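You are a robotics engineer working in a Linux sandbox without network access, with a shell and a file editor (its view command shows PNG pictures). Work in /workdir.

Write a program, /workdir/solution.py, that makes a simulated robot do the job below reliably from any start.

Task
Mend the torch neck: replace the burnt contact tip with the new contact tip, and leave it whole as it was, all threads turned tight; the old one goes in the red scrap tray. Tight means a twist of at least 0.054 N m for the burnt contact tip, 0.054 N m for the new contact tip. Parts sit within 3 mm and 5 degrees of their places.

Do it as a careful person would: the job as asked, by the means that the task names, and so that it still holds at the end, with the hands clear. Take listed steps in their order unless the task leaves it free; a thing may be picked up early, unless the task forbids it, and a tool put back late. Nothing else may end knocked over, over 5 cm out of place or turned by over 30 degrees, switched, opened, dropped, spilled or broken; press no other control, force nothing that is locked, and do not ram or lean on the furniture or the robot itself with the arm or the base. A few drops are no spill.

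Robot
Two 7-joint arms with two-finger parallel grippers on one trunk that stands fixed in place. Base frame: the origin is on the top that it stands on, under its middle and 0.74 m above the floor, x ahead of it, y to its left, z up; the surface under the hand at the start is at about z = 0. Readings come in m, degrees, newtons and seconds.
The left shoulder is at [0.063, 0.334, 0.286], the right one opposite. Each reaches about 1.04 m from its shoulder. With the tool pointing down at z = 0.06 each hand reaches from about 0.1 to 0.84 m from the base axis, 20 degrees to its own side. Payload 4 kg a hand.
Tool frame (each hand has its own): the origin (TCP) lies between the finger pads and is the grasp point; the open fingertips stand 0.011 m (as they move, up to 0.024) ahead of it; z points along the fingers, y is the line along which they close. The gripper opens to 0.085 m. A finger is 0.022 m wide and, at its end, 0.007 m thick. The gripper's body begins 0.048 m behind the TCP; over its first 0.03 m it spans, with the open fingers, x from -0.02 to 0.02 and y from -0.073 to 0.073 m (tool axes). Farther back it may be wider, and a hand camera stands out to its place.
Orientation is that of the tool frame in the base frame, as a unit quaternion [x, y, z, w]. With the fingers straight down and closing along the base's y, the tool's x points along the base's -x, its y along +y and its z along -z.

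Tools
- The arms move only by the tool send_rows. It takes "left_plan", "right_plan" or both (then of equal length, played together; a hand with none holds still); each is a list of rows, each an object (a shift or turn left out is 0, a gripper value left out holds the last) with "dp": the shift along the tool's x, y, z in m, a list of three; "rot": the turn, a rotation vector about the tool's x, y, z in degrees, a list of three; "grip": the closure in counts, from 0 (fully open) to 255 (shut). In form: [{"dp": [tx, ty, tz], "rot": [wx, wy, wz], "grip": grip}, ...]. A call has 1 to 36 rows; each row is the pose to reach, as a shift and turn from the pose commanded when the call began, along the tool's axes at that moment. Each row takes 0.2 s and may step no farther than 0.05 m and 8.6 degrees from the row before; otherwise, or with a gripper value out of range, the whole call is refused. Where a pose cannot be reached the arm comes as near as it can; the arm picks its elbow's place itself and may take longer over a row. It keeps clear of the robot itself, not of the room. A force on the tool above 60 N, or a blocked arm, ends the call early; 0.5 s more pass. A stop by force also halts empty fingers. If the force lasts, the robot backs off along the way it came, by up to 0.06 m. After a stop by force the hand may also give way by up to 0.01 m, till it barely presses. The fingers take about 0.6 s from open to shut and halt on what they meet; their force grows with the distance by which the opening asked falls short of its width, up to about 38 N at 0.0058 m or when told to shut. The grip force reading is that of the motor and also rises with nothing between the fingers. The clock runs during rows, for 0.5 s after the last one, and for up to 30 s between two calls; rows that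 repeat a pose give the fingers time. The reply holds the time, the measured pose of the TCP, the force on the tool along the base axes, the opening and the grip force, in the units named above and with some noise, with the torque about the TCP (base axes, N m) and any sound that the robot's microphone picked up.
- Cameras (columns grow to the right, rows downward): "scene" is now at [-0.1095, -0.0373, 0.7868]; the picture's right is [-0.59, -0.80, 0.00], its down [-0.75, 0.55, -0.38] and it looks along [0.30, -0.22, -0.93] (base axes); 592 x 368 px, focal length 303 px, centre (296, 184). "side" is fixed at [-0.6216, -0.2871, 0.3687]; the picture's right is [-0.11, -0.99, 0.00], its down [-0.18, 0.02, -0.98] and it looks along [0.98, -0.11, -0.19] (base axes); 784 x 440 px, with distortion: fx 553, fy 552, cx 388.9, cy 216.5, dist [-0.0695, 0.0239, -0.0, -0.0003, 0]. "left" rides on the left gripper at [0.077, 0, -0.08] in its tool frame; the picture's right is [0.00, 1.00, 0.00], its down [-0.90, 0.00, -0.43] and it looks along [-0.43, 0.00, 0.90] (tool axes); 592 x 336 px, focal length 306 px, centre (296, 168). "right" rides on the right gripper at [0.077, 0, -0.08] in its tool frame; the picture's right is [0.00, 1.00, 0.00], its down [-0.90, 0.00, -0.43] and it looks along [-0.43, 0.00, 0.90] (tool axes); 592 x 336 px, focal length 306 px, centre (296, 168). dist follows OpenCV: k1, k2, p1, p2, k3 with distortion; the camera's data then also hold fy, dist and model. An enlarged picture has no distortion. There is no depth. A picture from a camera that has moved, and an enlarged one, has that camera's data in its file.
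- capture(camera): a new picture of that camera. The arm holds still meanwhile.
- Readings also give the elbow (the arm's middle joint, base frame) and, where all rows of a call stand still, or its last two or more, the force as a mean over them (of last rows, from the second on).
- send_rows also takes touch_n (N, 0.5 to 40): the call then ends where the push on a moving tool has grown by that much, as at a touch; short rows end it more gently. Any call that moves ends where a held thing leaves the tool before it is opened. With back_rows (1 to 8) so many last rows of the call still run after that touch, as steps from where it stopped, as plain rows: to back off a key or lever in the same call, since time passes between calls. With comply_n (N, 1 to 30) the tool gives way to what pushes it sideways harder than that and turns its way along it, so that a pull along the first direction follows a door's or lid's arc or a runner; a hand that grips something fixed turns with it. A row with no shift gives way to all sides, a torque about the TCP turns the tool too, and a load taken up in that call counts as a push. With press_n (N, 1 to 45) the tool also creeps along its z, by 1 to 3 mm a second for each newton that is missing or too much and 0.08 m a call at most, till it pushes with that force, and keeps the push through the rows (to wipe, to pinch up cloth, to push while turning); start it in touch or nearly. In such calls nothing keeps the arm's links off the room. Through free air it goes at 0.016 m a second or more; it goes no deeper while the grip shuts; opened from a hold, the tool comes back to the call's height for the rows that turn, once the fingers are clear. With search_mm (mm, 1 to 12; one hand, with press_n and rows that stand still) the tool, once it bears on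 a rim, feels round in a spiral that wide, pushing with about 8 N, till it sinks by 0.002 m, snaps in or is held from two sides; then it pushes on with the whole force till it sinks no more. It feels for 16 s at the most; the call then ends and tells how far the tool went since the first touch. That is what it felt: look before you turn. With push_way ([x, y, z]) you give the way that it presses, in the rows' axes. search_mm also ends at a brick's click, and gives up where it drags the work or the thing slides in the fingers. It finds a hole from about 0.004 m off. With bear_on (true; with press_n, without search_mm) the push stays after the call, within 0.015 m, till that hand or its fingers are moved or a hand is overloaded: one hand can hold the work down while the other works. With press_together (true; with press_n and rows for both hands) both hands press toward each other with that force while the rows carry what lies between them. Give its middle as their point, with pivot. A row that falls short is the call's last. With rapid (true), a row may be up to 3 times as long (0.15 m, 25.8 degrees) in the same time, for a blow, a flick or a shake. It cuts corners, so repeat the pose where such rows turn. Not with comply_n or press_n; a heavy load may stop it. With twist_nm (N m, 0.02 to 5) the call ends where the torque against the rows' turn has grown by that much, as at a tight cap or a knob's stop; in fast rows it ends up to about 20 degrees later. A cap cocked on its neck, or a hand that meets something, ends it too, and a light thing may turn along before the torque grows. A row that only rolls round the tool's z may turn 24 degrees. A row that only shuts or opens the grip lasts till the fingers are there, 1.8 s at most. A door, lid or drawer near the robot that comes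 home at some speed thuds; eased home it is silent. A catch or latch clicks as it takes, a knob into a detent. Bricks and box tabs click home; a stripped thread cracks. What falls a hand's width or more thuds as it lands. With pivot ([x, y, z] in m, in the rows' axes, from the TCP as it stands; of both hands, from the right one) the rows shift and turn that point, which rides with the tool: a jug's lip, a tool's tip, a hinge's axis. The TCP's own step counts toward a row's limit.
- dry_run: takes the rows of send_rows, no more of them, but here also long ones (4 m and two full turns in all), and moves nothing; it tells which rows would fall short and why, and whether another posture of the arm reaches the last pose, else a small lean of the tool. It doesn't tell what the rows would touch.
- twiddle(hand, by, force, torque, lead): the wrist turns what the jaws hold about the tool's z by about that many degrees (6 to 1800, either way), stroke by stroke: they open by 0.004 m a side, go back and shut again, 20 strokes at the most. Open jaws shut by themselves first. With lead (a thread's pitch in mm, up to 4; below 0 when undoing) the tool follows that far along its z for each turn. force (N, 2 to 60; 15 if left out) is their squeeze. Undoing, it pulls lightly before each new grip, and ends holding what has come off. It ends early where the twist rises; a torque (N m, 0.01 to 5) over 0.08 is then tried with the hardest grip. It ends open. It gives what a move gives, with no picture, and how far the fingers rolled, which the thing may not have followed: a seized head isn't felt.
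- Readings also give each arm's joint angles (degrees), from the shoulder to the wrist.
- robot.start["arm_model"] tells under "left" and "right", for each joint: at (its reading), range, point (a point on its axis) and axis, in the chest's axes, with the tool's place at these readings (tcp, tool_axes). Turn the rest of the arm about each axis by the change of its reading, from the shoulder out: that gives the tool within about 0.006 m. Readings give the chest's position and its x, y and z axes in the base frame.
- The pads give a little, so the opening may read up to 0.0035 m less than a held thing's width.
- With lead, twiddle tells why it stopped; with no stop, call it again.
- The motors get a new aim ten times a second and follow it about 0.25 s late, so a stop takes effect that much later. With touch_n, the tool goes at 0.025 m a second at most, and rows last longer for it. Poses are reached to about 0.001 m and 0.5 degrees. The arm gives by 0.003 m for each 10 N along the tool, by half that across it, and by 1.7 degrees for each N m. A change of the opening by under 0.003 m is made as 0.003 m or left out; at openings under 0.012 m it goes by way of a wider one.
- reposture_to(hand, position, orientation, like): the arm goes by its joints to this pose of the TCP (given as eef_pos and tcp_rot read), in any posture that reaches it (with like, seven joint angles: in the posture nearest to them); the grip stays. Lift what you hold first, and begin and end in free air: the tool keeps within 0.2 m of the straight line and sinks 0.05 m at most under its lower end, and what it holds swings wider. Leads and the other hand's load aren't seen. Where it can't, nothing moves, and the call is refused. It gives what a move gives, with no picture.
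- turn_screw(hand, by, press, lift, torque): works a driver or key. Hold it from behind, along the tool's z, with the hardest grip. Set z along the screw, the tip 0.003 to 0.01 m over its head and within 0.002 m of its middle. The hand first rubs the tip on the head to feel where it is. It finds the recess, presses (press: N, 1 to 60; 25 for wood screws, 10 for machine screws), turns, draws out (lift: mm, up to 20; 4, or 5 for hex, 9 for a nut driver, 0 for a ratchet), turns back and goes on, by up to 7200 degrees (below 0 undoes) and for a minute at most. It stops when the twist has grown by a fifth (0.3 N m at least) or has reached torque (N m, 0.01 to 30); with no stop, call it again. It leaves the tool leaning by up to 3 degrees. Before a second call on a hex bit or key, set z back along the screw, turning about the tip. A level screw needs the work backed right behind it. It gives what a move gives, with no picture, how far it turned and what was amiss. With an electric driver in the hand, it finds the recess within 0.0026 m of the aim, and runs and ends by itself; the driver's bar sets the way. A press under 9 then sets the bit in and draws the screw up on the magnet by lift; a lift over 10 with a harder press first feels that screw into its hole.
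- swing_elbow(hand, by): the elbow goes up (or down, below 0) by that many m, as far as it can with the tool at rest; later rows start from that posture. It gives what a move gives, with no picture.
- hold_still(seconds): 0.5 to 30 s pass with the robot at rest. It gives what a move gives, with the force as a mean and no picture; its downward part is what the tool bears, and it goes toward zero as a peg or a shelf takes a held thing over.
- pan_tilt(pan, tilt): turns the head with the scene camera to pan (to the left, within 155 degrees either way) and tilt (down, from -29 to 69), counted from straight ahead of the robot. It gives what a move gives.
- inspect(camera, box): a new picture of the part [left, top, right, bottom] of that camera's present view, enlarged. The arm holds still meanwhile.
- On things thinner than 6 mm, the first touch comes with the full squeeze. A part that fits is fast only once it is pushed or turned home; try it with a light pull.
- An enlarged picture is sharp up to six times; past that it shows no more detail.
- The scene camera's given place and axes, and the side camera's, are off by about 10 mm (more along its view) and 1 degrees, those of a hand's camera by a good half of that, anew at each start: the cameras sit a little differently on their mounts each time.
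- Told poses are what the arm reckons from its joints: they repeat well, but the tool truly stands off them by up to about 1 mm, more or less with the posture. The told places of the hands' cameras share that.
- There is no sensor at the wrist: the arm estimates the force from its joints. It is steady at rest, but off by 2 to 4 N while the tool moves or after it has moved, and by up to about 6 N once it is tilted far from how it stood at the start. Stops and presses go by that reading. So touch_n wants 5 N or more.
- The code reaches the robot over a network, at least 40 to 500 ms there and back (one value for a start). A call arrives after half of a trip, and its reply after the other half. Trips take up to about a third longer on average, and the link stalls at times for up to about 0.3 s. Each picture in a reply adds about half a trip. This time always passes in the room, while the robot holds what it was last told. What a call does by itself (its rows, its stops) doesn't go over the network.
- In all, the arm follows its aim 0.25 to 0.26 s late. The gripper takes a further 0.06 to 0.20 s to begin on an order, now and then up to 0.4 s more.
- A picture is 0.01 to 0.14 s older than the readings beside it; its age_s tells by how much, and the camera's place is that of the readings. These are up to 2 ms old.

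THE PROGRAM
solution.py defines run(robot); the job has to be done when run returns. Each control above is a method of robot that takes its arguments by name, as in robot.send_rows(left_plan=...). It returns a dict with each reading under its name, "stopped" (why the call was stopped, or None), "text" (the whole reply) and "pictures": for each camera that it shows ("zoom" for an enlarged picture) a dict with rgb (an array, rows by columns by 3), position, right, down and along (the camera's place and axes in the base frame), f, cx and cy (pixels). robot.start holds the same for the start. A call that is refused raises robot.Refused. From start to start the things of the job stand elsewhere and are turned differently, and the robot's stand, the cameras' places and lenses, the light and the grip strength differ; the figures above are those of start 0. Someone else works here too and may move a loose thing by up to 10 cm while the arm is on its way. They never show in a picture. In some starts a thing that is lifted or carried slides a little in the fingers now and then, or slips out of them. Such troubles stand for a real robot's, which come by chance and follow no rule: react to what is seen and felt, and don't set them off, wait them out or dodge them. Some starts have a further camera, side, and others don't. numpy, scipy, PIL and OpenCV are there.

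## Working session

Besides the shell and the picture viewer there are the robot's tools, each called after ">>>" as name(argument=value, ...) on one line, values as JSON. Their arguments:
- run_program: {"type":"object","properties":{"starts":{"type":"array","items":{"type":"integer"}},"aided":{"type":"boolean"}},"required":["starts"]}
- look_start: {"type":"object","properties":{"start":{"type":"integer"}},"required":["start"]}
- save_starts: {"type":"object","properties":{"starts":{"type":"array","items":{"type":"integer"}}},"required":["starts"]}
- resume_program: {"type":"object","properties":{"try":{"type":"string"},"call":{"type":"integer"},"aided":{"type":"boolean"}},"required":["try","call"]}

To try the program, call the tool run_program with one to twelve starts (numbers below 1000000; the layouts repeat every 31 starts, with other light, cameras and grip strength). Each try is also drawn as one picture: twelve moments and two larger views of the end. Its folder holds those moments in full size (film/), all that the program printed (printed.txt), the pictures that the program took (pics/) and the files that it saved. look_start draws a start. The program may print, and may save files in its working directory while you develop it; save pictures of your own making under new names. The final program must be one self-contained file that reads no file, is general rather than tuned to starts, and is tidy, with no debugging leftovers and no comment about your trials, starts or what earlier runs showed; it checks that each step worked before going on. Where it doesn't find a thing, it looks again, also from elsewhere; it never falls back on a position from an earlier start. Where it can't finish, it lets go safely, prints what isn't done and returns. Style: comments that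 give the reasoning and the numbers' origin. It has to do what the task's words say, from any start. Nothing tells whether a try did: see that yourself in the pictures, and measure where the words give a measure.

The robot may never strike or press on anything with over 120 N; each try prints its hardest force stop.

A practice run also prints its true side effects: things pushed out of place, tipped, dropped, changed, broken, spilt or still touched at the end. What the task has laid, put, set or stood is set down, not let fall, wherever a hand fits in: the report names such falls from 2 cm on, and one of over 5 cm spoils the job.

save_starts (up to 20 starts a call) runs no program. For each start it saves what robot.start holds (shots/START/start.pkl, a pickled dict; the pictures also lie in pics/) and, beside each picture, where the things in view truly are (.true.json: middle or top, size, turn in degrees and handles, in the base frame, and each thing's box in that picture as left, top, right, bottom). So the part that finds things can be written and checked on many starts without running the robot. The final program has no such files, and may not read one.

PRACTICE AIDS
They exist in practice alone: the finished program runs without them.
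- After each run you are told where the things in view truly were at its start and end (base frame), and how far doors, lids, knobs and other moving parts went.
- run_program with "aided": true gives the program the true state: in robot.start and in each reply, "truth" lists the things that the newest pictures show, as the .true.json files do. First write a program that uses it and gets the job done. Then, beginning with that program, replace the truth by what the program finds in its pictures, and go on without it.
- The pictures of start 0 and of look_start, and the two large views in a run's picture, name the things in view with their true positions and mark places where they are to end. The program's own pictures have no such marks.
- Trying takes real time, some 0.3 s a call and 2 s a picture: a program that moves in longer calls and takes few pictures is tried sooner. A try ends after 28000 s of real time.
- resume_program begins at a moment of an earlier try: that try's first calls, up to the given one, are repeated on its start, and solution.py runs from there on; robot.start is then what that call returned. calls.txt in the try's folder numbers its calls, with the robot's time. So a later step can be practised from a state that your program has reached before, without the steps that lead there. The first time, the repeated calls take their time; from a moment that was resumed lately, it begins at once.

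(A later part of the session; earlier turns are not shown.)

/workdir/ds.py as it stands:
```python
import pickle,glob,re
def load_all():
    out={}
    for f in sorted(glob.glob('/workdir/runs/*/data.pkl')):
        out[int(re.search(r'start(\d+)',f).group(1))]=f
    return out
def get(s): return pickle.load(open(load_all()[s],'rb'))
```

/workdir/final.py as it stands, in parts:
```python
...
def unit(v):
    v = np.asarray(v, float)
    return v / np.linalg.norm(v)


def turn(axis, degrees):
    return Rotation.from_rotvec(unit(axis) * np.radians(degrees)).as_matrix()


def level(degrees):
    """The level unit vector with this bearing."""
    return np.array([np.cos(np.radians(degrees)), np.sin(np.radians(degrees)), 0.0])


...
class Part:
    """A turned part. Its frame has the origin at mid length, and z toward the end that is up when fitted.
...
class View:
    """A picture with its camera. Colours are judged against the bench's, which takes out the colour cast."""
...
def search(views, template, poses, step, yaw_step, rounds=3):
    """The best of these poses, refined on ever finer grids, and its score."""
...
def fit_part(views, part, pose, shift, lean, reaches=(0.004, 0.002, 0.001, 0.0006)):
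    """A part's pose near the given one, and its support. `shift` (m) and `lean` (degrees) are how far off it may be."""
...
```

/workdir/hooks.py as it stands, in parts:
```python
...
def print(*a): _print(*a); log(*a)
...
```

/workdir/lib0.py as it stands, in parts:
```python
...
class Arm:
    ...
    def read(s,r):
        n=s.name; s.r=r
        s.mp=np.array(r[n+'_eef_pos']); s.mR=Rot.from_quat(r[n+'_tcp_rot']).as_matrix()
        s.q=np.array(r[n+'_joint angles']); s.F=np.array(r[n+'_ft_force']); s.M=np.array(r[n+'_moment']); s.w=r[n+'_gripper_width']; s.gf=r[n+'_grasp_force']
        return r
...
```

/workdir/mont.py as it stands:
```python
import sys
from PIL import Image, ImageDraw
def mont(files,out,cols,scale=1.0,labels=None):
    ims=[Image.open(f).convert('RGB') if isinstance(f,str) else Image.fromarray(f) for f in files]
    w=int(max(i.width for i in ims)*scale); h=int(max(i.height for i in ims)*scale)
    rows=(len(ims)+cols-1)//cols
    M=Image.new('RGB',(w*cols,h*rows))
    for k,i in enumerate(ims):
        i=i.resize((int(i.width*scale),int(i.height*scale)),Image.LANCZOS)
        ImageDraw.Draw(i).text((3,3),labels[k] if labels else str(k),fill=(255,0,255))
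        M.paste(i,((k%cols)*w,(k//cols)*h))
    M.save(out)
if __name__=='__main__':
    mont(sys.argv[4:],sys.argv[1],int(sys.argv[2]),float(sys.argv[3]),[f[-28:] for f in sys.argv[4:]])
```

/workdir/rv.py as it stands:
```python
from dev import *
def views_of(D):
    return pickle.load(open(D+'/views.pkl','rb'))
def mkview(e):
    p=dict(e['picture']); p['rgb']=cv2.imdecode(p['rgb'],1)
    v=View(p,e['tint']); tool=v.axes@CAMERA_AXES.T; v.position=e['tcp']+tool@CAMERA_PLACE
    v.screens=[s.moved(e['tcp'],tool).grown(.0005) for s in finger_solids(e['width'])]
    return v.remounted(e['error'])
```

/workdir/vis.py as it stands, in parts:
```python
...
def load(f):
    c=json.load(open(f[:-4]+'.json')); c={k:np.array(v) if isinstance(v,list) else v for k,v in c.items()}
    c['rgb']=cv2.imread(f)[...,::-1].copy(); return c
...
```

>>> resume_program(try="031_start116", call=159, aided=true)

```text
start 116: the program ran to its end; ended at 351 s after 3 calls; force stops 0; side effects: tn tip is still touched; picture: runs/035_start116/film.png
truly, at the start (base frame, m): new contact tip middle [0.031, -0.105, 0.011], turned 3.0 degrees; torch nozzle middle [0.025, -0.18, 0.103], turned -45.0 degrees; scrap top [0.28, -0.445, 0.004], turned -24.0 degrees; leaflet middle [0.275, -0.028, 0.133], turned -48.0 degrees; red scrap tray middle [0.28, -0.445, 0.013], turned -24.0 degrees
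truly, at the end (base frame, m): gas diffuser middle [0.025, -0.18, 0.091], turned -45.0 degrees; new contact tip middle [0.025, -0.18, 0.124], turned -64.0 degrees; torch nozzle middle [0.226, -0.231, 0.039], turned -25.0 degrees; burnt contact tip middle [0.275, -0.43, 0.012], turned 26.0 degrees; scrap top [0.28, -0.445, 0.004], turned -24.0 degrees; leaflet middle [0.275, -0.028, 0.133], turned -48.0 degrees; red scrap tray middle [0.28, -0.445, 0.013], turned -24.0 degrees; star knob middle [-0.194, 0.138, 0.016], turned -45.0 degrees
start None None None None ['taken'] {'centre': [0.026, -0.18, 0.127], 'tilt': 1}
search 350.6 [0.0463, -0.184, 0.1386] [-0.7, -2.3, -0.2] 0.0121 ["left joints allow a turn about the tool's z of: [280.0, -140.0]", 'the left tool went since the first touch: [-0.0012, 0.0005, -0.0034]', 'stopped in row 2 (left hand): it sank and bears again, or is held from two sides; the commanded pose is now the measured one'] {'centre': [0.025, -0.18, 0.124], 'tilt': 0}
after None None None None ['taken'] {'centre': [0.025, -0.18, 0.124], 'tilt': 0}
```

>>> resume_program(try="031_start116", call=171, aided=true)

```text
start 116: the program ran to its end; ended at 363 s after 3 calls; force stops 0; side effects: tn tip is still touched; picture: runs/036_start116/film.png
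truly, at the start (base frame, m): new contact tip middle [0.031, -0.105, 0.011], turned 3.0 degrees; torch nozzle middle [0.025, -0.18, 0.103], turned -45.0 degrees; scrap top [0.28, -0.445, 0.004], turned -24.0 degrees; leaflet middle [0.275, -0.028, 0.133], turned -48.0 degrees; red scrap tray middle [0.28, -0.445, 0.013], turned -24.0 degrees
truly, at the end (base frame, m): gas diffuser middle [0.025, -0.18, 0.091], turned -45.0 degrees; new contact tip middle [0.025, -0.18, 0.124], turned -66.0 degrees; torch nozzle middle [0.226, -0.231, 0.039], turned -25.0 degrees; burnt contact tip middle [0.275, -0.43, 0.012], turned 26.0 degrees; scrap top [0.28, -0.445, 0.004], turned -24.0 degrees; leaflet middle [0.275, -0.028, 0.133], turned -48.0 degrees; red scrap tray middle [0.28, -0.445, 0.013], turned -24.0 degrees; star knob middle [-0.194, 0.138, 0.016], turned -45.0 degrees
start None None None None ['taken'] {'centre': [0.028, -0.181, 0.127], 'tilt': 1}
search 363.1 [0.0463, -0.1844, 0.1382] [0.7, -0.6, 2.7] 0.0121 ["left joints allow a turn about the tool's z of: [280.0, -140.0]", 'the left tool went since the first touch: [-0.0034, 0.0004, -0.0036]', 'stopped in row 2 (left hand): it sank and bears again, or is held from two sides; the commanded pose is now the measured one'] {'centre': [0.025, -0.18, 0.124], 'tilt': 0}
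after None None None None ['taken'] {'centre': [0.025, -0.18, 0.124], 'tilt': 0}
```

>>> resume_program(try="031_start116", call=177, aided=true)

```text
start 116: the program ran to its end; ended at 370 s after 3 calls; force stops 0; side effects: tn tip is still touched; picture: runs/037_start116/film.png
truly, at the start (base frame, m): new contact tip middle [0.031, -0.105, 0.011], turned 3.0 degrees; torch nozzle middle [0.025, -0.18, 0.103], turned -45.0 degrees; scrap top [0.28, -0.445, 0.004], turned -24.0 degrees; leaflet middle [0.275, -0.028, 0.133], turned -48.0 degrees; red scrap tray middle [0.28, -0.445, 0.013], turned -24.0 degrees
truly, at the end (base frame, m): gas diffuser middle [0.025, -0.18, 0.091], turned -45.0 degrees; new contact tip middle [0.025, -0.18, 0.124], turned -65.0 degrees; torch nozzle middle [0.226, -0.231, 0.039], turned -25.0 degrees; burnt contact tip middle [0.275, -0.43, 0.012], turned 26.0 degrees; scrap top [0.28, -0.445, 0.004], turned -24.0 degrees; leaflet middle [0.275, -0.028, 0.133], turned -48.0 degrees; red scrap tray middle [0.28, -0.445, 0.013], turned -24.0 degrees; star knob middle [-0.194, 0.138, 0.016], turned -45.0 degrees
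start None None None None ['taken'] {'centre': [0.022, -0.18, 0.127], 'tilt': 1}
search 369.6 [0.0464, -0.1842, 0.1385] [-0.4, -1.2, 2.0] 0.0121 ["left joints allow a turn about the tool's z of: [280.0, -140.0]", 'the left tool went since the first touch: [0.0031, -0.0005, -0.0034]', 'stopped in row 2 (left hand): it sank and bears again, or is held from two sides; the commanded pose is now the measured one'] {'centre': [0.025, -0.18, 0.124], 'tilt': 0}
after None None None None ['taken'] {'centre': [0.025, -0.18, 0.124], 'tilt': 0}
```

```bash
cd /workdir && cat dev.py | head -40; cat > t30.py <<'E'
from rv import *
import sys
D=sys.argv[1]; ns=[int(a) for a in sys.argv[2:]]
ims=[]
for e in views_of(D):
    if e['n'] in ns:
        v=mkview(e); im=cv2.imdecode(e['picture']['rgb'],1)[...,::-1].copy()
        m=np.clip(v.map('red over green')*255*1.2,0,255).astype(np.uint8)
        ims.append(np.hstack([im,cv2.cvtColor(m,cv2.COLOR_GRAY2BGR)]))
cv2.imwrite('o.png',np.vstack(ims))
E
python3 t30.py runs/031_start111 144 154 186 218
```

```text
import glob,sys,pickle,time
for _f in sorted(glob.glob('/workdir/src/*.py')): exec(compile(open(_f).read(),_f,'exec'))
from ds import *
from mont import mont
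np.set_printoptions(precision=3,suppress=True,linewidth=200)
def draw(view,groups,crop=None,z=1):
    im=cv2.resize(np.uint8(view.rgb),None,fx=z,fy=z,interpolation=cv2.INTER_CUBIC)
    for look,spots,*_ in outline_samples(view,groups):
        for u,v in spots*z: cv2.circle(im,(int(u),int(v)),0 if z==1 else 1,(0,255,0),-1)
    if crop is not None:
        u,v=(view.project(np.array(crop[0]))*z).astype(int); h=crop[1]; im=np.pad(im,((h,h),(h,h),(0,0))); u=np.clip(u,0,im.shape[1]-2*h); v=np.clip(v,0,im.shape[0]-2*h); im=im[v:v+2*h,u:u+2*h]
    return im
def wire(im,view,solids,col=(0,255,0)):
    for s in solids:
        P=s.centre+box(-1,1,-1,1,-1,1)*s.half@s.axes.T; uv=view.project(P)
        if np.abs(uv).max()>1e4: continue
        for i in range(8):
            for b in (1,2,4):
                if not i&b: cv2.line(im,tuple(np.int32((uv[i]-.5)*16)),tuple(np.int32((uv[i|b]-.5)*16)),col,1,cv2.LINE_AA,4)
    return im
```

View /workdir/o.png

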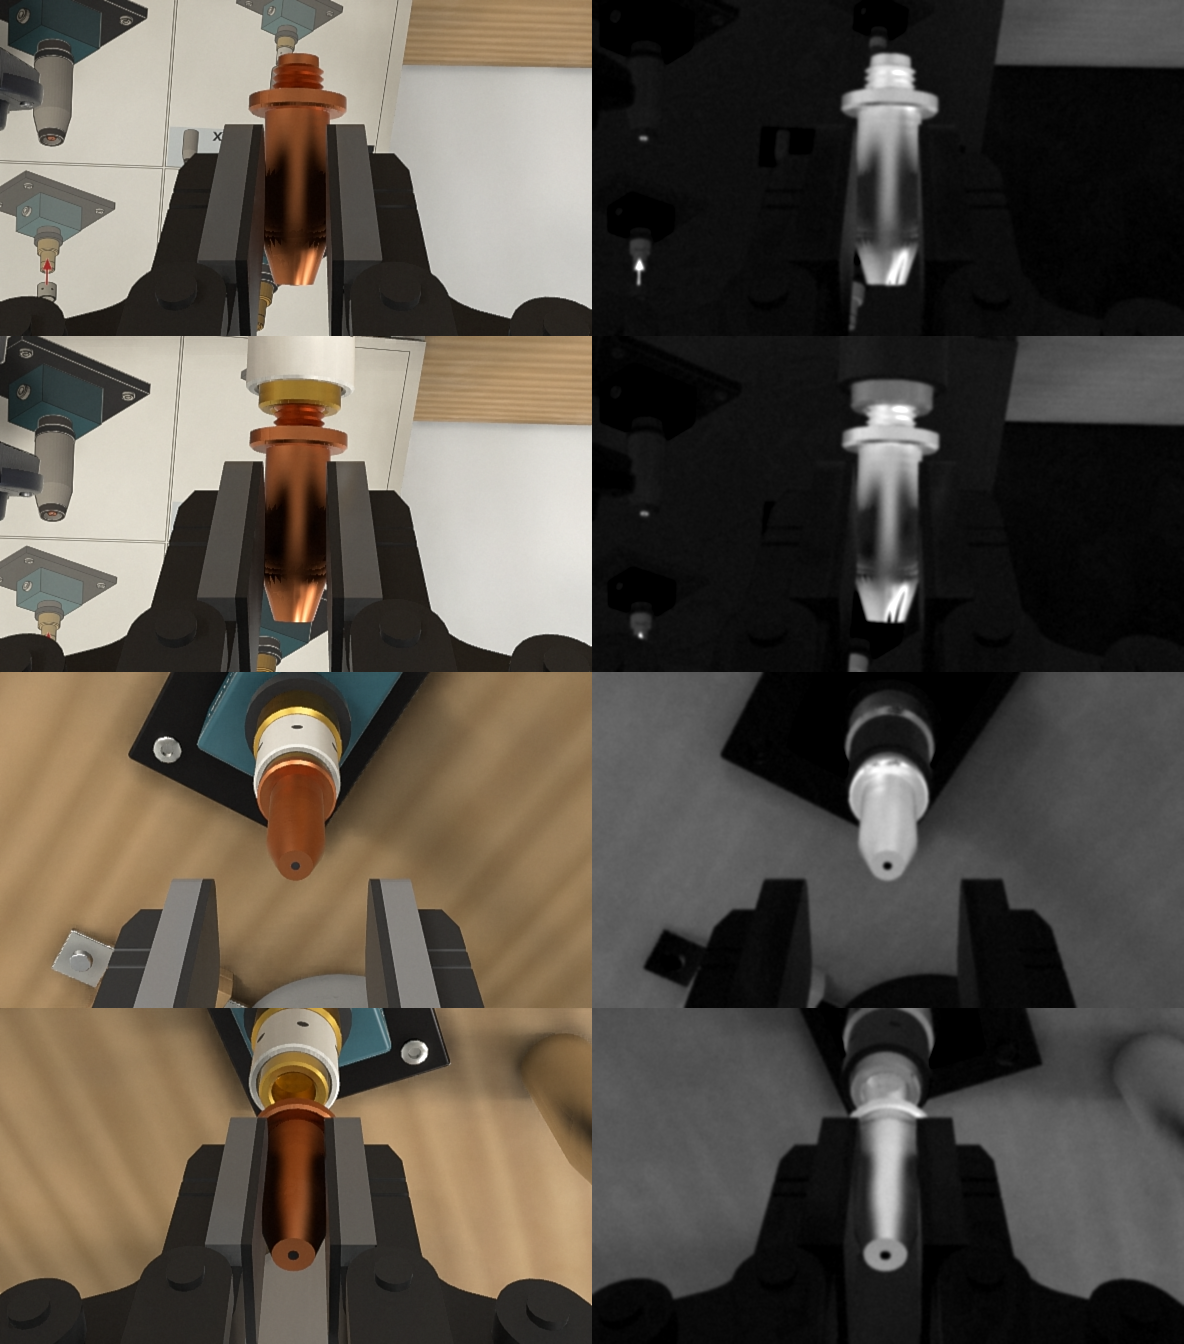

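```bash
cd /workdir && awk '/> insert/{f=1} f' runs/031_start105/log.txt | grep -v "inspect" | cut -c1-220 | awk '/measure_hold|fit new|send_|brass|Setback|repos/' | sed -n 24,62p; ls -d runs/*/views.pkl | wc -l; python3 -c "
import pickle;e=pickle.load(open('runs/031_start105/views.pkl','rb'))[-5];print(e['truth']['new contact tip'])"
```

```text
  [127] 318s repos 0  [ 0.1675 -0.0876  0.1335] [ 11.  -11.5  35.3] w 0.032 F [-2.4, 1.6, -1.5] q [  85   34    0   96   14   61 -128]
  [128] 319s repos 0  [ 0.1332 -0.088   0.1194] [ 12.6 -12.8  30. ] w 0.032 F [-1.7, 2.6, -2.6] q [  89   37   -1   95   15   62 -128]
   fit new co 1 [ 0.1714 -0.0606  0.008 ] tilt 95.6 to 3 sup 0.91 moved [-0.  -0.   0.1] TRUE [0.172, -0.061, 0.008] 98
   fit new co 1 [ 0.1714 -0.0607  0.0086] tilt 95.3 to -178 sup 0.55 moved [-0.1 -0.   0.7] TRUE [0.172, -0.061, 0.008] 98
  [133] 329s repos 0  [ 0.1398 -0.0716  0.1134] [ 12.6 -12.7 -60. ] w 0.032 F [-1.1, 0.4, -2.4] q [ 87  36  -2  99  16  59 -39]
   fit new co 1 [ 0.1717 -0.0607  0.0077] tilt 97.7 to 3 sup 0.88 moved [ 0.3 -0.1 -0.3] TRUE [0.172, -0.061, 0.008] 98
   fit new co 2 [ 0.1716 -0.0606  0.0074] tilt 97.6 to 3 sup 0.86 moved [-0.2  0.1 -0.2] TRUE [0.172, -0.061, 0.008] 98
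  [136] 332s send_ 1  [ 0.1398 -0.0716  0.1135] [ 12.6 -12.7 -60. ] w 0.026 F [-1.2, 0.3, -2.4] q [ 87  36  -2  99  16  59 -39]
  [137] 334s repos 0  [ 0.1374 -0.0721  0.12  ] [ 12.4 -12.  -62.5] w 0.026 F [-1.6, 0.4, -2.2] q [ 86  35  -3  99  16  60 -36]
  [138] 341s repos 0  [ 0.1935 -0.0677  0.1197] [   1.1   46.3 -133.7] w 0.026 F [-1.6, 0.5, -2.8] q [ 46  50  -4  86 -30  80  99]
  [139] 345s repos 0  [ 0.2179 -0.0585  0.0538] [  -2.3   47.4 -177.1] w 0.026 F [-0.3, 0.7, -1.7] q [ 42  57  -4  86 -31  74 151]
   fit new co 1 [ 0.1714 -0.0608  0.008 ] tilt 97.0 to 3 sup 1.0 moved [-0.2 -0.2  0.5] TRUE [0.172, -0.061, 0.008] 98
   fit new co 3 [ 0.1715 -0.0608  0.0078] tilt 97.5 to 3 sup 0.9 moved [ 0.   0.1 -0.2] TRUE [0.172, -0.061, 0.008] 98
  [143] 349s send_ 5  [ 0.2032 -0.0588  0.0393] [  -2.3   47.8 -177. ] w 0.026 F [-0.6, 1.0, -1.7] q [ 42  58  -5  88 -32  72 152]
  [144] 352s send_ 10 {'touch_n': 8} [ 0.1885 -0.0597  0.0261] [  -2.3   47.8 -177. ] w 0.026 F [0.6, 0.7, -0.3] q [ 44  59  -5  90 -33  69 153]
  [145] 353s send_ 1  [ 0.1887 -0.0598  0.0264] [  -2.3   47.7 -177. ] w 0.012 F [0.7, 0.7, -0.1] q [ 44  59  -5  90 -33  69 153]
  [146] 354s send_ 2  [ 0.2102 -0.0589  0.0457] [  -2.3   47.7 -177. ] w 0.012 F [-1.0, 1.5, -3.6] q [ 42  58  -4  87 -31  73 151]
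> measure_hold
   fit new co 1 [ 0.193  -0.0601  0.0274] tilt 97.7 to 3 sup 0.94 moved [-0.  -0.4  0.3] TRUE [0.193, -0.06, 0.027] 98
  [149] 361s repos 0  [ 0.2037 -0.0757  0.1334] [ -0.7  43.6 -95.2] w 0.012 F [-1.0, 0.6, -3.4] q [ 45  47  -5  86 -29  79  60]
  [150] 365s repos 0  [ 0.146  -0.1351  0.1729] [ -4.4  43.  -41.4] w 0.012 F [1.8, 1.9, -3.8] q [ 55  43  -2  85 -37  78   2]
  [151] 369s repos 0  [ 0.1285 -0.1524  0.1685] [-8.8 49.4  9.9] w 0.012 F [-1.3, 1.9, -3.3] q [ 55  46  -1  86 -45  78 -43]
> measure_hold
   fit new co 1 [ 0.1083 -0.1559  0.1542] tilt 0.3 to -157 sup 0.94 moved [-0.3 -0.1 -0. ] TRUE [0.108, -0.156, 0.154] 0
  [155] 373s send_ 6  [ 0.1295 -0.1514  0.1519] [-8.4 49.3 10.1] w 0.012 F [-2.1, 0.4, -2.5] q [ 55  48  -1  87 -45  77 -42]
   fit brass  1 [ 0.1107 -0.1547  0.104 ] tilt 0.0 to 4 sup 0.74 moved [1.6 0.6 0.2] TRUE None None
> measure_hold
   fit new co 1 [ 0.1092 -0.1548  0.1377] tilt 0.5 to -167 sup 0.94 moved [ 0.   0.1 -0.1] TRUE [0.109, -0.155, 0.138] 0
  [160] 378s send_ 3  [ 0.1303 -0.1517  0.1449] [-8.8 50.  10. ] w 0.012 F [-0.8, 0.9, -1.2] q [ 54  49  -1  87 -45  77 -41]
  [161] 380s send_ 5 {'touch_n': 5} [ 0.13   -0.1514  0.1395] [-8.8 49.8 10. ] w 0.012 F [0.0, 1.7, -2.2] q [ 54  49  -1  87 -45  76 -41] stopped in row 5 TOUCH
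> measure_hold
   fit new co 1 [ 0.1091 -0.1549  0.1258] tilt 1.7 to 8 sup 0.73 moved [-0.4 -0.1  0.1] TRUE [0.11, -0.155, 0.126] 1
  [165] 384s send_ 1  [ 0.1294 -0.1511  0.1498] [-8.7 49.9  9.9] w 0.012 F [-0.9, 2.2, -4.3] q [ 54  48  -2  87 -45  77 -42]
  [166] 385s send_ 2  [ 0.1275 -0.1521  0.1466] [-7.9 46.2  9.9] w 0.012 F [-0.7, 2.5, -1.1] q [ 56  46   0  88 -44  74 -44]
  [167] 387s send_ 6 {'touch_n': 5} [ 0.1281 -0.1518  0.1408] [-7.9 46.2  9.9] w 0.012 F [0.7, 2.7, -2.9] q [ 56  47  -1  88 -44  74 -43] stopped in row 6 TOUCH
> measure_hold
   fit new co 1 [ 0.1066 -0.1555  0.1262] tilt 1.0 to -157 sup 0.56 moved [ 0.4  0.2 -0.3] TRUE [0.108, -0.155, 0.126] 6
  [171] 392s send_ 1  [ 0.1261 -0.1519  0.1518] [-8.1 46.3 10. ] w 0.012 F [0.2, 1.3, -2.0] q [ 56  46  -1  88 -44  75 -44]
Setback: the new tip has swung round in the fingers
37
{'name': 'new contact tip', 'centre': [0.11, -0.155, 0.124], 'size': [0.019, 0.019, 0.042], 'yaw': -1.0, 'tilt': 0, 'foot_top_z': [0.103, 0.145]}
```

```bash
cd /workdir && export OMP_NUM_THREADS=1 OPENBLAS_NUM_THREADS=1 && cat > t31.py <<'E'
from rv import *
import re,os
# collect held-tip views
items=[]
for D in sorted(glob.glob('runs/0[23]*')):
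    if not os.path.exists(D+'/views.pkl') or not os.path.exists(D+'/log.txt'): continue
    L=open(D+'/log.txt').read().split('\n'); V={e['n']:e for e in views_of(D)}
    for i,l in enumerate(L):
        if l.startswith('> measure_hold') and 'inspect' in L[i+1] and 'fit new' in L[i+2]:
            n=int(re.search(r'\[(\d+)\]',L[i+1]).group(1))
            m=re.search(r'\[(.*?)\] tilt (\S+) to (\S+) sup (\S+)',L[i+2])
            p=np.array(m.group(1).split(),float); t,b,s=map(float,m.groups()[1:])
            T=V[n]['truth'].get('new contact tip')
            if T is None: continue
            items.append((D,n,V[n],p,t,b,s,T))
pickle.dump(items,open('held.pkl','wb')); print(len(items), len({i[0] for i in items}))
for D,n,e,p,t,b,s,T in items:
    if np.linalg.norm(p-T['centre'])>.0022 or abs(t-T['tilt'])>2.5 or s<.6: print(D,n,((p-T['centre'])*1e3).round(1),t,T['tilt'],s)
E
python3 t31.py
```

```text
184 33
runs/028_start45 180 [-4.1 -0.5 -1.3] 97.5 97 0.88
runs/028_start45 187 [-1.9  2.5 -1. ] 1.4 3 0.94
runs/028_start45 192 [-2.7  2.8 -1.1] 0.3 2 0.9
runs/028_start45 197 [-1.9  2.3 -0.9] 0.8 2 0.94
runs/028_start45 203 [-2.6  2.  -0.9] 0.5 0 0.59
runs/029_start65 167 [-1.4 -1.1 -0.4] 1.0 0 0.56
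runs/029_start70 182 [-0.6 -0.7 -0.2] 0.9 0 0.56
runs/030_start73 159 [-0.3  0.   0.4] 0.6 0 0.58
runs/030_start75 228 [-1.1  0.1 -0.2] 1.1 0 0.54
runs/030_start81 192 [-0.3 -0.6 -0.4] 5.3 1 0.77
runs/031_start105 170 [-1.4 -0.5  0.2] 1.0 6 0.56
runs/031_start105 175 [-3.1 -0.1  0.2] 15.1 6 0.55
runs/031_start105 201 [-0.5  0.3 -0.1] 1.2 0 0.54
runs/031_start108 153 [-1.9  1.3  1. ] 0.4 1 0.92
runs/031_start108 158 [-1.9  1.5  0.4] 0.4 1 0.88
runs/031_start108 169 [-2.2  1.4  0.5] 0.7 0 0.65
runs/031_start111 144 [-1.2  1.9  0.1] 0.5 0 0.71
runs/031_start111 149 [-6.8  1.6 -1.2] 0.2 3 0.69
runs/031_start111 154 [-0.9  1.4  0.3] 0.4 0 0.45
runs/031_start111 213 [-1.5  0.6  2. ] 0.6 1 0.77
runs/031_start111 218 [-1.5  0.5  2.1] 0.4 0 0.47
runs/031_start111 221 [-3.2  1.1  2.7] 12.2 0 0.33
runs/031_start111 227 [-3.1  0.5  2.6] 0.2 12 0.67
runs/031_start111 232 [-3.7  1.2  3.4] 2.0 12 0.47
runs/031_start111 236 [-2.9  2.3  2.5] 13.6 12 0.63
runs/031_start111 240 [-3.7 -1.  -5.9] 0.1 16 0.57
runs/031_start111 243 [-3.5 -2.9 -5.1] 15.3 16 0.48
runs/031_start111 247 [-5.3 -1.  -9.6] 1.1 14 0.56
runs/031_start111 250 [ -5.7   2.2 -13.9] 20.7 14 0.42
runs/031_start111 254 [ -4.7  -1.7 -11.7] 0.5 19 0.57
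runs/031_start111 259 [ -4.6  -1.6 -11.4] 1.0 17 0.57
runs/031_start111 263 [ -4.8  -3.2 -10.7] 2.0 14 0.56
runs/031_start112 159 [-1.5 -2.1  0.2] 1.0 0 0.62
runs/031_start114 170 [-1.6 -0.6  0.1] 0.5 0 0.59
runs/031_start116 222 [ 0.2  0.4 -0.1] 1.3 4 0.76
runs/031_start116 232 [ 0.6 -0.1  0. ] 0.2 3 0.85
runs/031_start116 236 [ 1.1  0.2 -0.4] 0.3 3 0.89
runs/031_start116 241 [1.1 0.2 0.5] 0.4 3 0.88
```

```bash
cd /workdir && export OMP_NUM_THREADS=1 OPENBLAS_NUM_THREADS=1 && cat > t32.py <<'E'
from rv import *
items=[i for i in pickle.load(open('held.pkl','rb')) if (i[7]['tilt']<=1 and i[7]['centre'][2]>.13) or i[7]['tilt']>90]
print(len(items))
_classify=View.classify
def classify(s,look):
    if look=='clip': return np.minimum((s.rgb[...,0]-s.rgb[...,1])/60,1)
    if look=='sqrt': return np.sqrt(np.maximum((s.rgb[...,0]-s.rgb[...,1])/100,0.02))
    if look=='ratio': return s.red
    return _classify(s,look)
View.classify=classify
def mk(edge,noshank):
    P=Part('t',TIP_SECTIONS,TIP_SEAT,edge,[],**TIP_SIZES); return P
rng=np.random.default_rng(0)
for edge in ('red over green','copper','clip','sqrt','ratio'):
    P=mk(edge,0); R=[]
    for D,n,e,p,t,b,s,T in items:
        v=mkview(e); tool=v.axes@CAMERA_AXES.T
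        ax=UP if T['tilt']<5 else np.sin(np.radians(T['tilt']))*level(b)+np.cos(np.radians(T['tilt']))*UP
        c=np.array(T['centre']); los=unit(c-v.position)
        for k in (1,-1):
            g=(c+k*.002*los+.001*ax, turn(tool[:,1],k*3*(1 if n%2 else -1))@ax)
            q,sup=fit_part([v],P,g,.003,5)
            d=q[0]-c
            R.append([d@los*1e3,d@tool[:,1]*1e3,d@np.cross(los,tool[:,1])*1e3,np.degrees(np.cross(ax,q[1])@tool[:,1]),sup])
    R=np.array(R); print(edge,'mean',R.mean(0),'sd',R.std(0),'max',np.abs(R).max(0),'minsup',R[:,4].min())
E
python3 t32.py
```

```text
104
red over green mean [0.339 0.046 0.12  0.277 0.868] sd [0.77  0.725 0.491 1.037 0.127] max [3.188 3.794 2.019 5.278 1.   ] minsup 0.2894736842105263
copper mean [ 1.196 -0.096  0.088  0.392  0.785] sd [1.056 0.789 0.48  1.182 0.135] max [4.445 3.216 1.805 3.917 1.   ] minsup 0.24242424242424243
clip mean [0.295 0.041 0.103 0.216 0.887] sd [0.746 0.737 0.464 1.017 0.114] max [2.915 3.888 1.791 5.356 1.   ] minsup 0.34285714285714286
sqrt mean [-0.273  0.033  0.117  0.201  0.889] sd [0.829 0.687 0.5   1.425 0.135] max [3.361 3.765 1.869 7.412 1.   ] minsup 0.21212121212121213
ratio mean [ 0.792 -0.084  0.188 -0.037  0.793] sd [1.168 0.777 0.589 1.984 0.094] max [7.525 3.132 2.772 7.044 0.962] minsup 0.5
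```

>>> resume_program(try="031_start111", call=151, aided=true)

```text
start 111: the program ran to its end; ended at 366 s after 3 calls; force stops 0; side effects: tn tip is still touched; picture: runs/038_start111/film.png
truly, at the start (base frame, m): new contact tip middle [0.084, 0.073, 0.008], turned -78.0 degrees; torch nozzle middle [0.11, -0.155, 0.103], turned 90.0 degrees; scrap top [0.014, 0.203, 0.004], turned 80.0 degrees
truly, at the end (base frame, m): gas diffuser middle [0.11, -0.155, 0.091], turned 90.0 degrees; new contact tip middle [0.11, -0.155, 0.124], turned 13.0 degrees; torch nozzle middle [0.19, -0.235, 0.039], turned 89.0 degrees; scrap top [0.014, 0.203, 0.004], turned 80.0 degrees; clamp bar middle [0.04, -0.61, 0.007], turned 88.0 degrees; star knob middle [0.04, -0.535, 0.016], turned 90.0 degrees; leaflet middle [-0.218, 0.001, 0.133], turned 78.0 degrees; red scrap tray middle [0.014, 0.203, 0.013], turned 80.0 degrees
start None None None None ['taken'] {'centre': [0.11, -0.155, 0.124], 'tilt': 0}
search 365.5 [0.1307, -0.1534, 0.1383] [0.7, -5.5, 2.3] 0.012 ["left joints allow a turn about the tool's z of: [290.0, -150.0]", 'the left tool went since the first touch: [-0.0001, 0.0012, -0.0007]'] {'centre': [0.11, -0.155, 0.124], 'tilt': 0}
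after None None None None ['taken'] {'centre': [0.11, -0.155, 0.124], 'tilt': 0}
```

>>> resume_program(try="031_start105", call=161, aided=true)

```text
start 105: the program ran to its end; ended at 398 s after 3 calls; force stops 0; side effects: tn tip is still touched; picture: runs/039_start105/film.png
truly, at the start (base frame, m): new contact tip middle [0.122, -0.023, 0.009], turned 145.0 degrees; torch nozzle middle [0.11, -0.155, 0.103], turned 90.0 degrees; scrap top [0.105, 0.153, 0.004], turned 111.0 degrees
truly, at the end (base frame, m): gas diffuser middle [0.11, -0.155, 0.091], turned 90.0 degrees; new contact tip middle [0.11, -0.155, 0.124], turned -4.0 degrees; torch nozzle middle [0.191, -0.235, 0.039], turned 117.0 degrees; scrap top [0.105, 0.153, 0.004], turned 111.0 degrees; clamp bar middle [0.04, -0.61, 0.007], turned 88.0 degrees; star knob middle [0.04, -0.535, 0.016], turned 90.0 degrees; red scrap tray middle [0.105, 0.153, 0.013], turned 111.0 degrees; leaflet middle [-0.224, 0.101, 0.133], turned 98.0 degrees
start None None None None ['taken'] {'centre': [0.11, -0.155, 0.126], 'tilt': 1}
search 397.3 [0.1306, -0.1522, 0.1364] [2.7, -7.1, 3.3] 0.012 ["left joints allow a turn about the tool's z of: [300.0, -150.0]", 'the left tool went since the first touch: [0.0002, -0.0009, -0.0026]'] {'centre': [0.11, -0.155, 0.124], 'tilt': 0}
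after None None None None ['taken'] {'centre': [0.11, -0.155, 0.124], 'tilt': 0}
```

>>> resume_program(try="031_start105", call=160, aided=true)

```text
start 105: the program ran to its end; ended at 397 s after 3 calls; force stops 0; side effects: tn tip is still touched; picture: runs/040_start105/film.png
truly, at the start (base frame, m): new contact tip middle [0.122, -0.023, 0.009], turned 145.0 degrees; torch nozzle middle [0.11, -0.155, 0.103], turned 90.0 degrees; scrap top [0.105, 0.153, 0.004], turned 111.0 degrees
truly, at the end (base frame, m): gas diffuser middle [0.11, -0.155, 0.091], turned 90.0 degrees; new contact tip middle [0.11, -0.155, 0.124], turned -1.0 degrees; torch nozzle middle [0.191, -0.235, 0.039], turned 117.0 degrees; scrap top [0.105, 0.153, 0.004], turned 111.0 degrees; clamp bar middle [0.04, -0.61, 0.007], turned 88.0 degrees; star knob middle [0.04, -0.535, 0.016], turned 90.0 degrees; red scrap tray middle [0.105, 0.153, 0.013], turned 111.0 degrees; leaflet middle [-0.224, 0.101, 0.133], turned 98.0 degrees
start None None None None ['taken'] {'centre': [0.11, -0.155, 0.131], 'tilt': 1}
search 396.0 [0.1303, -0.151, 0.1367] [0.9, -6.2, 4.9] 0.012 ["left joints allow a turn about the tool's z of: [300.0, -150.0]", 'the left tool went since the first touch: [-0.0001, 0.0003, -0.0009]'] {'centre': [0.11, -0.155, 0.124], 'tilt': 0}
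after None None None None ['taken'] {'centre': [0.11, -0.155, 0.124], 'tilt': 0}
```

>>> resume_program(try="031_start116", call=182, aided=true)

```text
start 116: the program ran to its end; ended at 379 s after 3 calls; force stops 0; side effects: tn tip is still touched; picture: runs/041_start116/film.png
truly, at the start (base frame, m): new contact tip middle [0.031, -0.105, 0.011], turned 3.0 degrees; torch nozzle middle [0.025, -0.18, 0.103], turned -45.0 degrees; scrap top [0.28, -0.445, 0.004], turned -24.0 degrees; leaflet middle [0.275, -0.028, 0.133], turned -48.0 degrees; red scrap tray middle [0.28, -0.445, 0.013], turned -24.0 degrees
truly, at the end (base frame, m): gas diffuser middle [0.025, -0.18, 0.091], turned -45.0 degrees; new contact tip middle [0.025, -0.18, 0.124], turned -65.0 degrees; torch nozzle middle [0.226, -0.231, 0.039], turned -25.0 degrees; burnt contact tip middle [0.275, -0.43, 0.012], turned 26.0 degrees; scrap top [0.28, -0.445, 0.004], turned -24.0 degrees; leaflet middle [0.275, -0.028, 0.133], turned -48.0 degrees; red scrap tray middle [0.28, -0.445, 0.013], turned -24.0 degrees; star knob middle [-0.194, 0.138, 0.016], turned -45.0 degrees
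start None None None None ['taken'] {'centre': [0.03, -0.181, 0.132], 'tilt': 0}
search 379.3 [0.0465, -0.1842, 0.1378] [-0.7, -0.7, 1.0] 0.0121 ["left joints allow a turn about the tool's z of: [280.0, -140.0]", 'the left tool went since the first touch: [-0.0054, 0.0008, -0.0038]', 'stopped in row 2 (left hand): it sank and bears again, or is held from two sides; the commanded pose is now the measured one'] {'centre': [0.025, -0.18, 0.124], 'tilt': 0}
after None None None None ['taken'] {'centre': [0.025, -0.18, 0.124], 'tilt': 0}
```

```bash
cd /workdir && for f in runs/028_start62 runs/029_start72 runs/031_start106; do echo == $f; grep -B9 -A1 -m1 "left the tool\|slipped" $f/log.txt | cut -c1-230; done; grep -l "slipped out" runs/0[012]*/printed.txt; grep -h "no longer where\|isn't where" runs/0[012]*/printed.txt runs/031*/printed.txt | sort | uniq -c
```

```text
== runs/028_start62
  [143] inspect left
   fit new co 1 [ 0.1126 -0.1442  0.0073] tilt 97.1 to -103 sup 0.99 moved [-0.1  0.3 -0.2] TRUE [0.113, -0.144, 0.008] 98
   fit new co 3 [ 0.1126 -0.1444  0.0072] tilt 97.1 to -103 sup 0.97 moved [ 0.  -0.2 -0.1] TRUE [0.113, -0.144, 0.008] 98
  [144] 356s send_ 5  [ 0.1106 -0.1524  0.0457] [ 7.2 -1.7 77.7] w 0.0259 F [1.6, 1.4, 1.4] q [  88   46    5   90   -2   52 -161]
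  [145] 358s send_ 10 {'touch_n': 8} [ 0.1123 -0.1495  0.026 ] [ 7.2 -1.7 77.7] w 0.0259 F [0.7, 0.9, 1.3] q [  88   48    5   91   -2   49 -161]
  [146] 359s send_ 1  [ 0.1119 -0.1507  0.0263] [ 7.2 -1.7 77.7] w 0.0119 F [1.1, 1.5, 0.6] q [  88   48    5   91   -2   49 -161]
  [147] 360s send_ 2  [ 0.1111 -0.1539  0.054 ] [ 7.2 -1.7 77.7] w 0.0119 F [-0.1, 2.0, 0.8] q [  89   45    6   89   -2   53 -161]
> lay_out new contact tip
> set_down
  [148] 364s repos 0  [ 0.1108 -0.1534  0.0537] [ 7.2 -1.7 77.7] w 0.0 F [-0.2, 2.1, 1.4] q [  89   45    6   89   -2   53 -161] stopped (left hand): the held thing left the tool; the commanded pose is now the measured one
![148] stopped (left hand): the held thing left the tool; the commanded pose is now the measured one
== runs/029_start72
  [185] 466s repos 0  [ 0.0703 -0.1075  0.1955] [ 0.6  0.4 28.2] w 0.044 F [0.8, 0.0, -1.0] q [  88   24    0   97   -1   59 -116]
  [186] 469s repos 0  [ 0.0496 -0.1045  0.124 ] [ 0.   0.2 69.8] w 0.044 F [-0.6, -1.1, -0.5] q [  92   30    1  104   -1   46 -160]
> look_again nozzle
  [189] inspect left
   fit nozzle 1 [ 0.0497 -0.105   0.0398] tilt 0.1 to 38 sup 0.98 moved [-0.  -0.3 -0.1] TRUE [0.05, -0.105, 0.039] 0
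  [190] 472s send_ 5  [ 0.0497 -0.1053  0.1041] [ 0.1 -0.3 70.3] w 0.044 F [1.3, -0.9, -1.3] q [  93   32    2  105   -1   43 -161]
  [191] 478s send_ 30 {'touch_n': 8} [ 0.0497 -0.1049  0.0444] [ 0.1 -0.3 70.3] w 0.044 F [1.0, -1.4, -1.6] q [  94   38    4  108   -4   34 -158]
  [192] 480s send_ 1  [ 0.0497 -0.1052  0.0444] [ 0.1 -0.3 70.3] w 0.0296 F [0.8, -2.2, -1.0] q [  94   38    4  108   -4   34 -158]
  [193] 480s send_ 1  [ 0.0498 -0.1041  0.0599] [ 0.1 -0.3 70.3] w 0.0296 F [1.0, -0.9, -2.9] q [  94   36    4  108   -4   36 -158]
  [194] 482s repos 0  [ 0.1033 -0.1721  0.1278] [-9.3  0.2 75.6] w 0.0 F [1.7, -1.3, -1.7] q [  86   32    3  100   -4   39 -156] stopped (left hand): the held thing left the tool; the commanded pose is now the measured one
![194] stopped (left hand): the held thing left the tool; the commanded pose is now the measured one
== runs/031_start106
   fit new co 1 [ 0.0196 -0.0854  0.007 ] tilt 97.0 to 94 sup 0.97 moved [-0.3 -0.5 -0.8] TRUE [0.02, -0.085, 0.008] 98
   fit new co 3 [ 0.0198 -0.0849  0.008 ] tilt 97.4 to 94 sup 0.89 moved [0.2 0.5 1. ] TRUE [0.02, -0.085, 0.008] 98
  [116] 311s send_ 4  [ 0.0261 -0.0816  0.0496] [17.4  6.8 84. ] w 0.026 F [0.8, 1.8, 2.4] q [  99   46   15   94  -19   60 -159]
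  [117] 314s send_ 11 {'touch_n': 8} [ 0.0232 -0.0808  0.0296] [17.3  6.9 84. ] w 0.026 F [0.9, 2.0, 2.9] q [  99   48   14   95  -20   58 -158]
  [118] 315s send_ 1  [ 0.0232 -0.0809  0.03  ] [17.3  6.9 84. ] w 0.0125 F [0.1, 2.6, 2.9] q [  99   48   14   95  -20   58 -158]
  [119] 316s send_ 2  [ 0.0267 -0.0821  0.058 ] [17.3  6.7 83.9] w 0.0125 F [0.8, 2.2, -0.5] q [  99   45   15   94  -18   61 -159]
< pick_up 2.0 
> lay_out new contact tip
> set_down
  [120] 321s repos 0  [ 0.0703 -0.1233  0.0755] [ 8.9 -2.  77.2] w 0.0 F [1.2, 1.2, 1.7] q [ 100   42   16   94  -10   55 -158] stopped (left hand): the held thing left the tool; the commanded pose is now the measured one
![120] stopped (left hand): the held thing left the tool; the commanded pose is now the measured one
runs/028_start62/printed.txt
runs/029_start72/printed.txt
      5 Setback: the nozzle is no longer where it was
```

```bash
cd /workdir && cat > t33.py <<'E'
import pickle,glob,numpy as np,os
for D in sorted(glob.glob('runs/0*')):
    if not os.path.exists(D+'/views.pkl'): continue
    V=pickle.load(open(D+'/views.pkl','rb')); last={}; out=[]
    for e in V:
        for k,t in e['truth'].items():
            if k in('leaflet','scrap','gas diffuser'): continue
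            c=np.array(t.get('centre',t.get('top')))
            if k in last and np.linalg.norm(c-last[k])>.004 and c[2]<.03 and last[k][2]<.03: out.append(f"{k[:10]}@{e['n']} {np.round((c-last[k])*1e3)}")
            last[k]=c
    print(D,out)
E
python3 t33.py | cut -c1-250
```

```text
runs/025_start62 ['new contac@148 [19. -1. 20.]']
runs/025_start63 []
runs/025_start64 ['new contac@194 [18. -9. 19.]', 'new contac@234 [20. -5. 19.]', 'new contac@278 [20. -5. 19.]']
runs/025_start65 ['new contac@196 [19. -8. 19.]', 'new contac@237 [21. -6. 18.]', 'new contac@284 [15. 14. 19.]']
runs/028_start45 ['new contac@180 [-11.  18.  17.]']
runs/028_start53 ['new contac@152 [20.  7. 18.]']
runs/028_start62 ['new contac@156 [-6. -9.  0.]', 'new contac@195 [-10.  18.  19.]']
runs/028_start63 ['new contac@141 [21. -1. 19.]']
runs/029_start64 ['new contac@145 [20. -1. 19.]']
runs/029_start65 ['new contac@151 [20. -5. 19.]']
runs/029_start66 ['new contac@144 [20. -3. 18.]']
runs/029_start67 []
runs/029_start68 ['new contac@139 [21.  0. 18.]']
runs/029_start69 ['new contac@138 [-6. 19. 19.]']
runs/029_start70 ['new contac@166 [ 7. 18. 19.]']
runs/029_start71 ['new contac@140 [20.  1. 19.]']
runs/029_start72 ['new contac@134 [21. -3. 18.]']
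runs/030_start73 []
runs/030_start74 ['new contac@146 [17. 12. 18.]', 'new contac@155 [ 10.   3. -18.]', 'new contac@167 [17. 11. 18.]']
runs/030_start75 ['red scrap @119 [2. 4. 0.]', 'new contac@168 [ 14. -13.  20.]', 'new contac@177 [ 82.  45. -20.]']
runs/030_start77 []
runs/030_start78 ['torch nozz@102 [-27.  -5.   0.]']
runs/030_start79 ['new contac@130 [ 7. -7.  0.]']
runs/030_start80 []
runs/030_start81 ['new contac@144 [ 0. 20. 19.]', 'new contac@155 [  4.   6. -19.]', 'new contac@169 [ 2. 19. 20.]']
runs/031_start104 []
runs/031_start105 ['new contac@148 [21.  1. 19.]']
runs/031_start106 ['new contac@126 [ 47. -27.   0.]', 'new contac@175 [ 13. -15.  19.]']
runs/031_start108 []
runs/031_start109 ['new contac@153 [ 18. -10.  19.]']
runs/031_start110 ['new contac@150 [ 17. -10.  19.]']
runs/031_start111 ['new contac@138 [19. -7. 18.]']
runs/031_start112 ['new contac@143 [-1. 20. 20.]']
runs/031_start113 ['new contac@149 [21.  1. 19.]']
runs/031_start114 ['new contac@154 [13. 15. 20.]']
runs/031_start116 ['new contac@146 [ 14. -10.  21.]']
runs/031_start117 ['new contac@144 [21.  2. 18.]']
```

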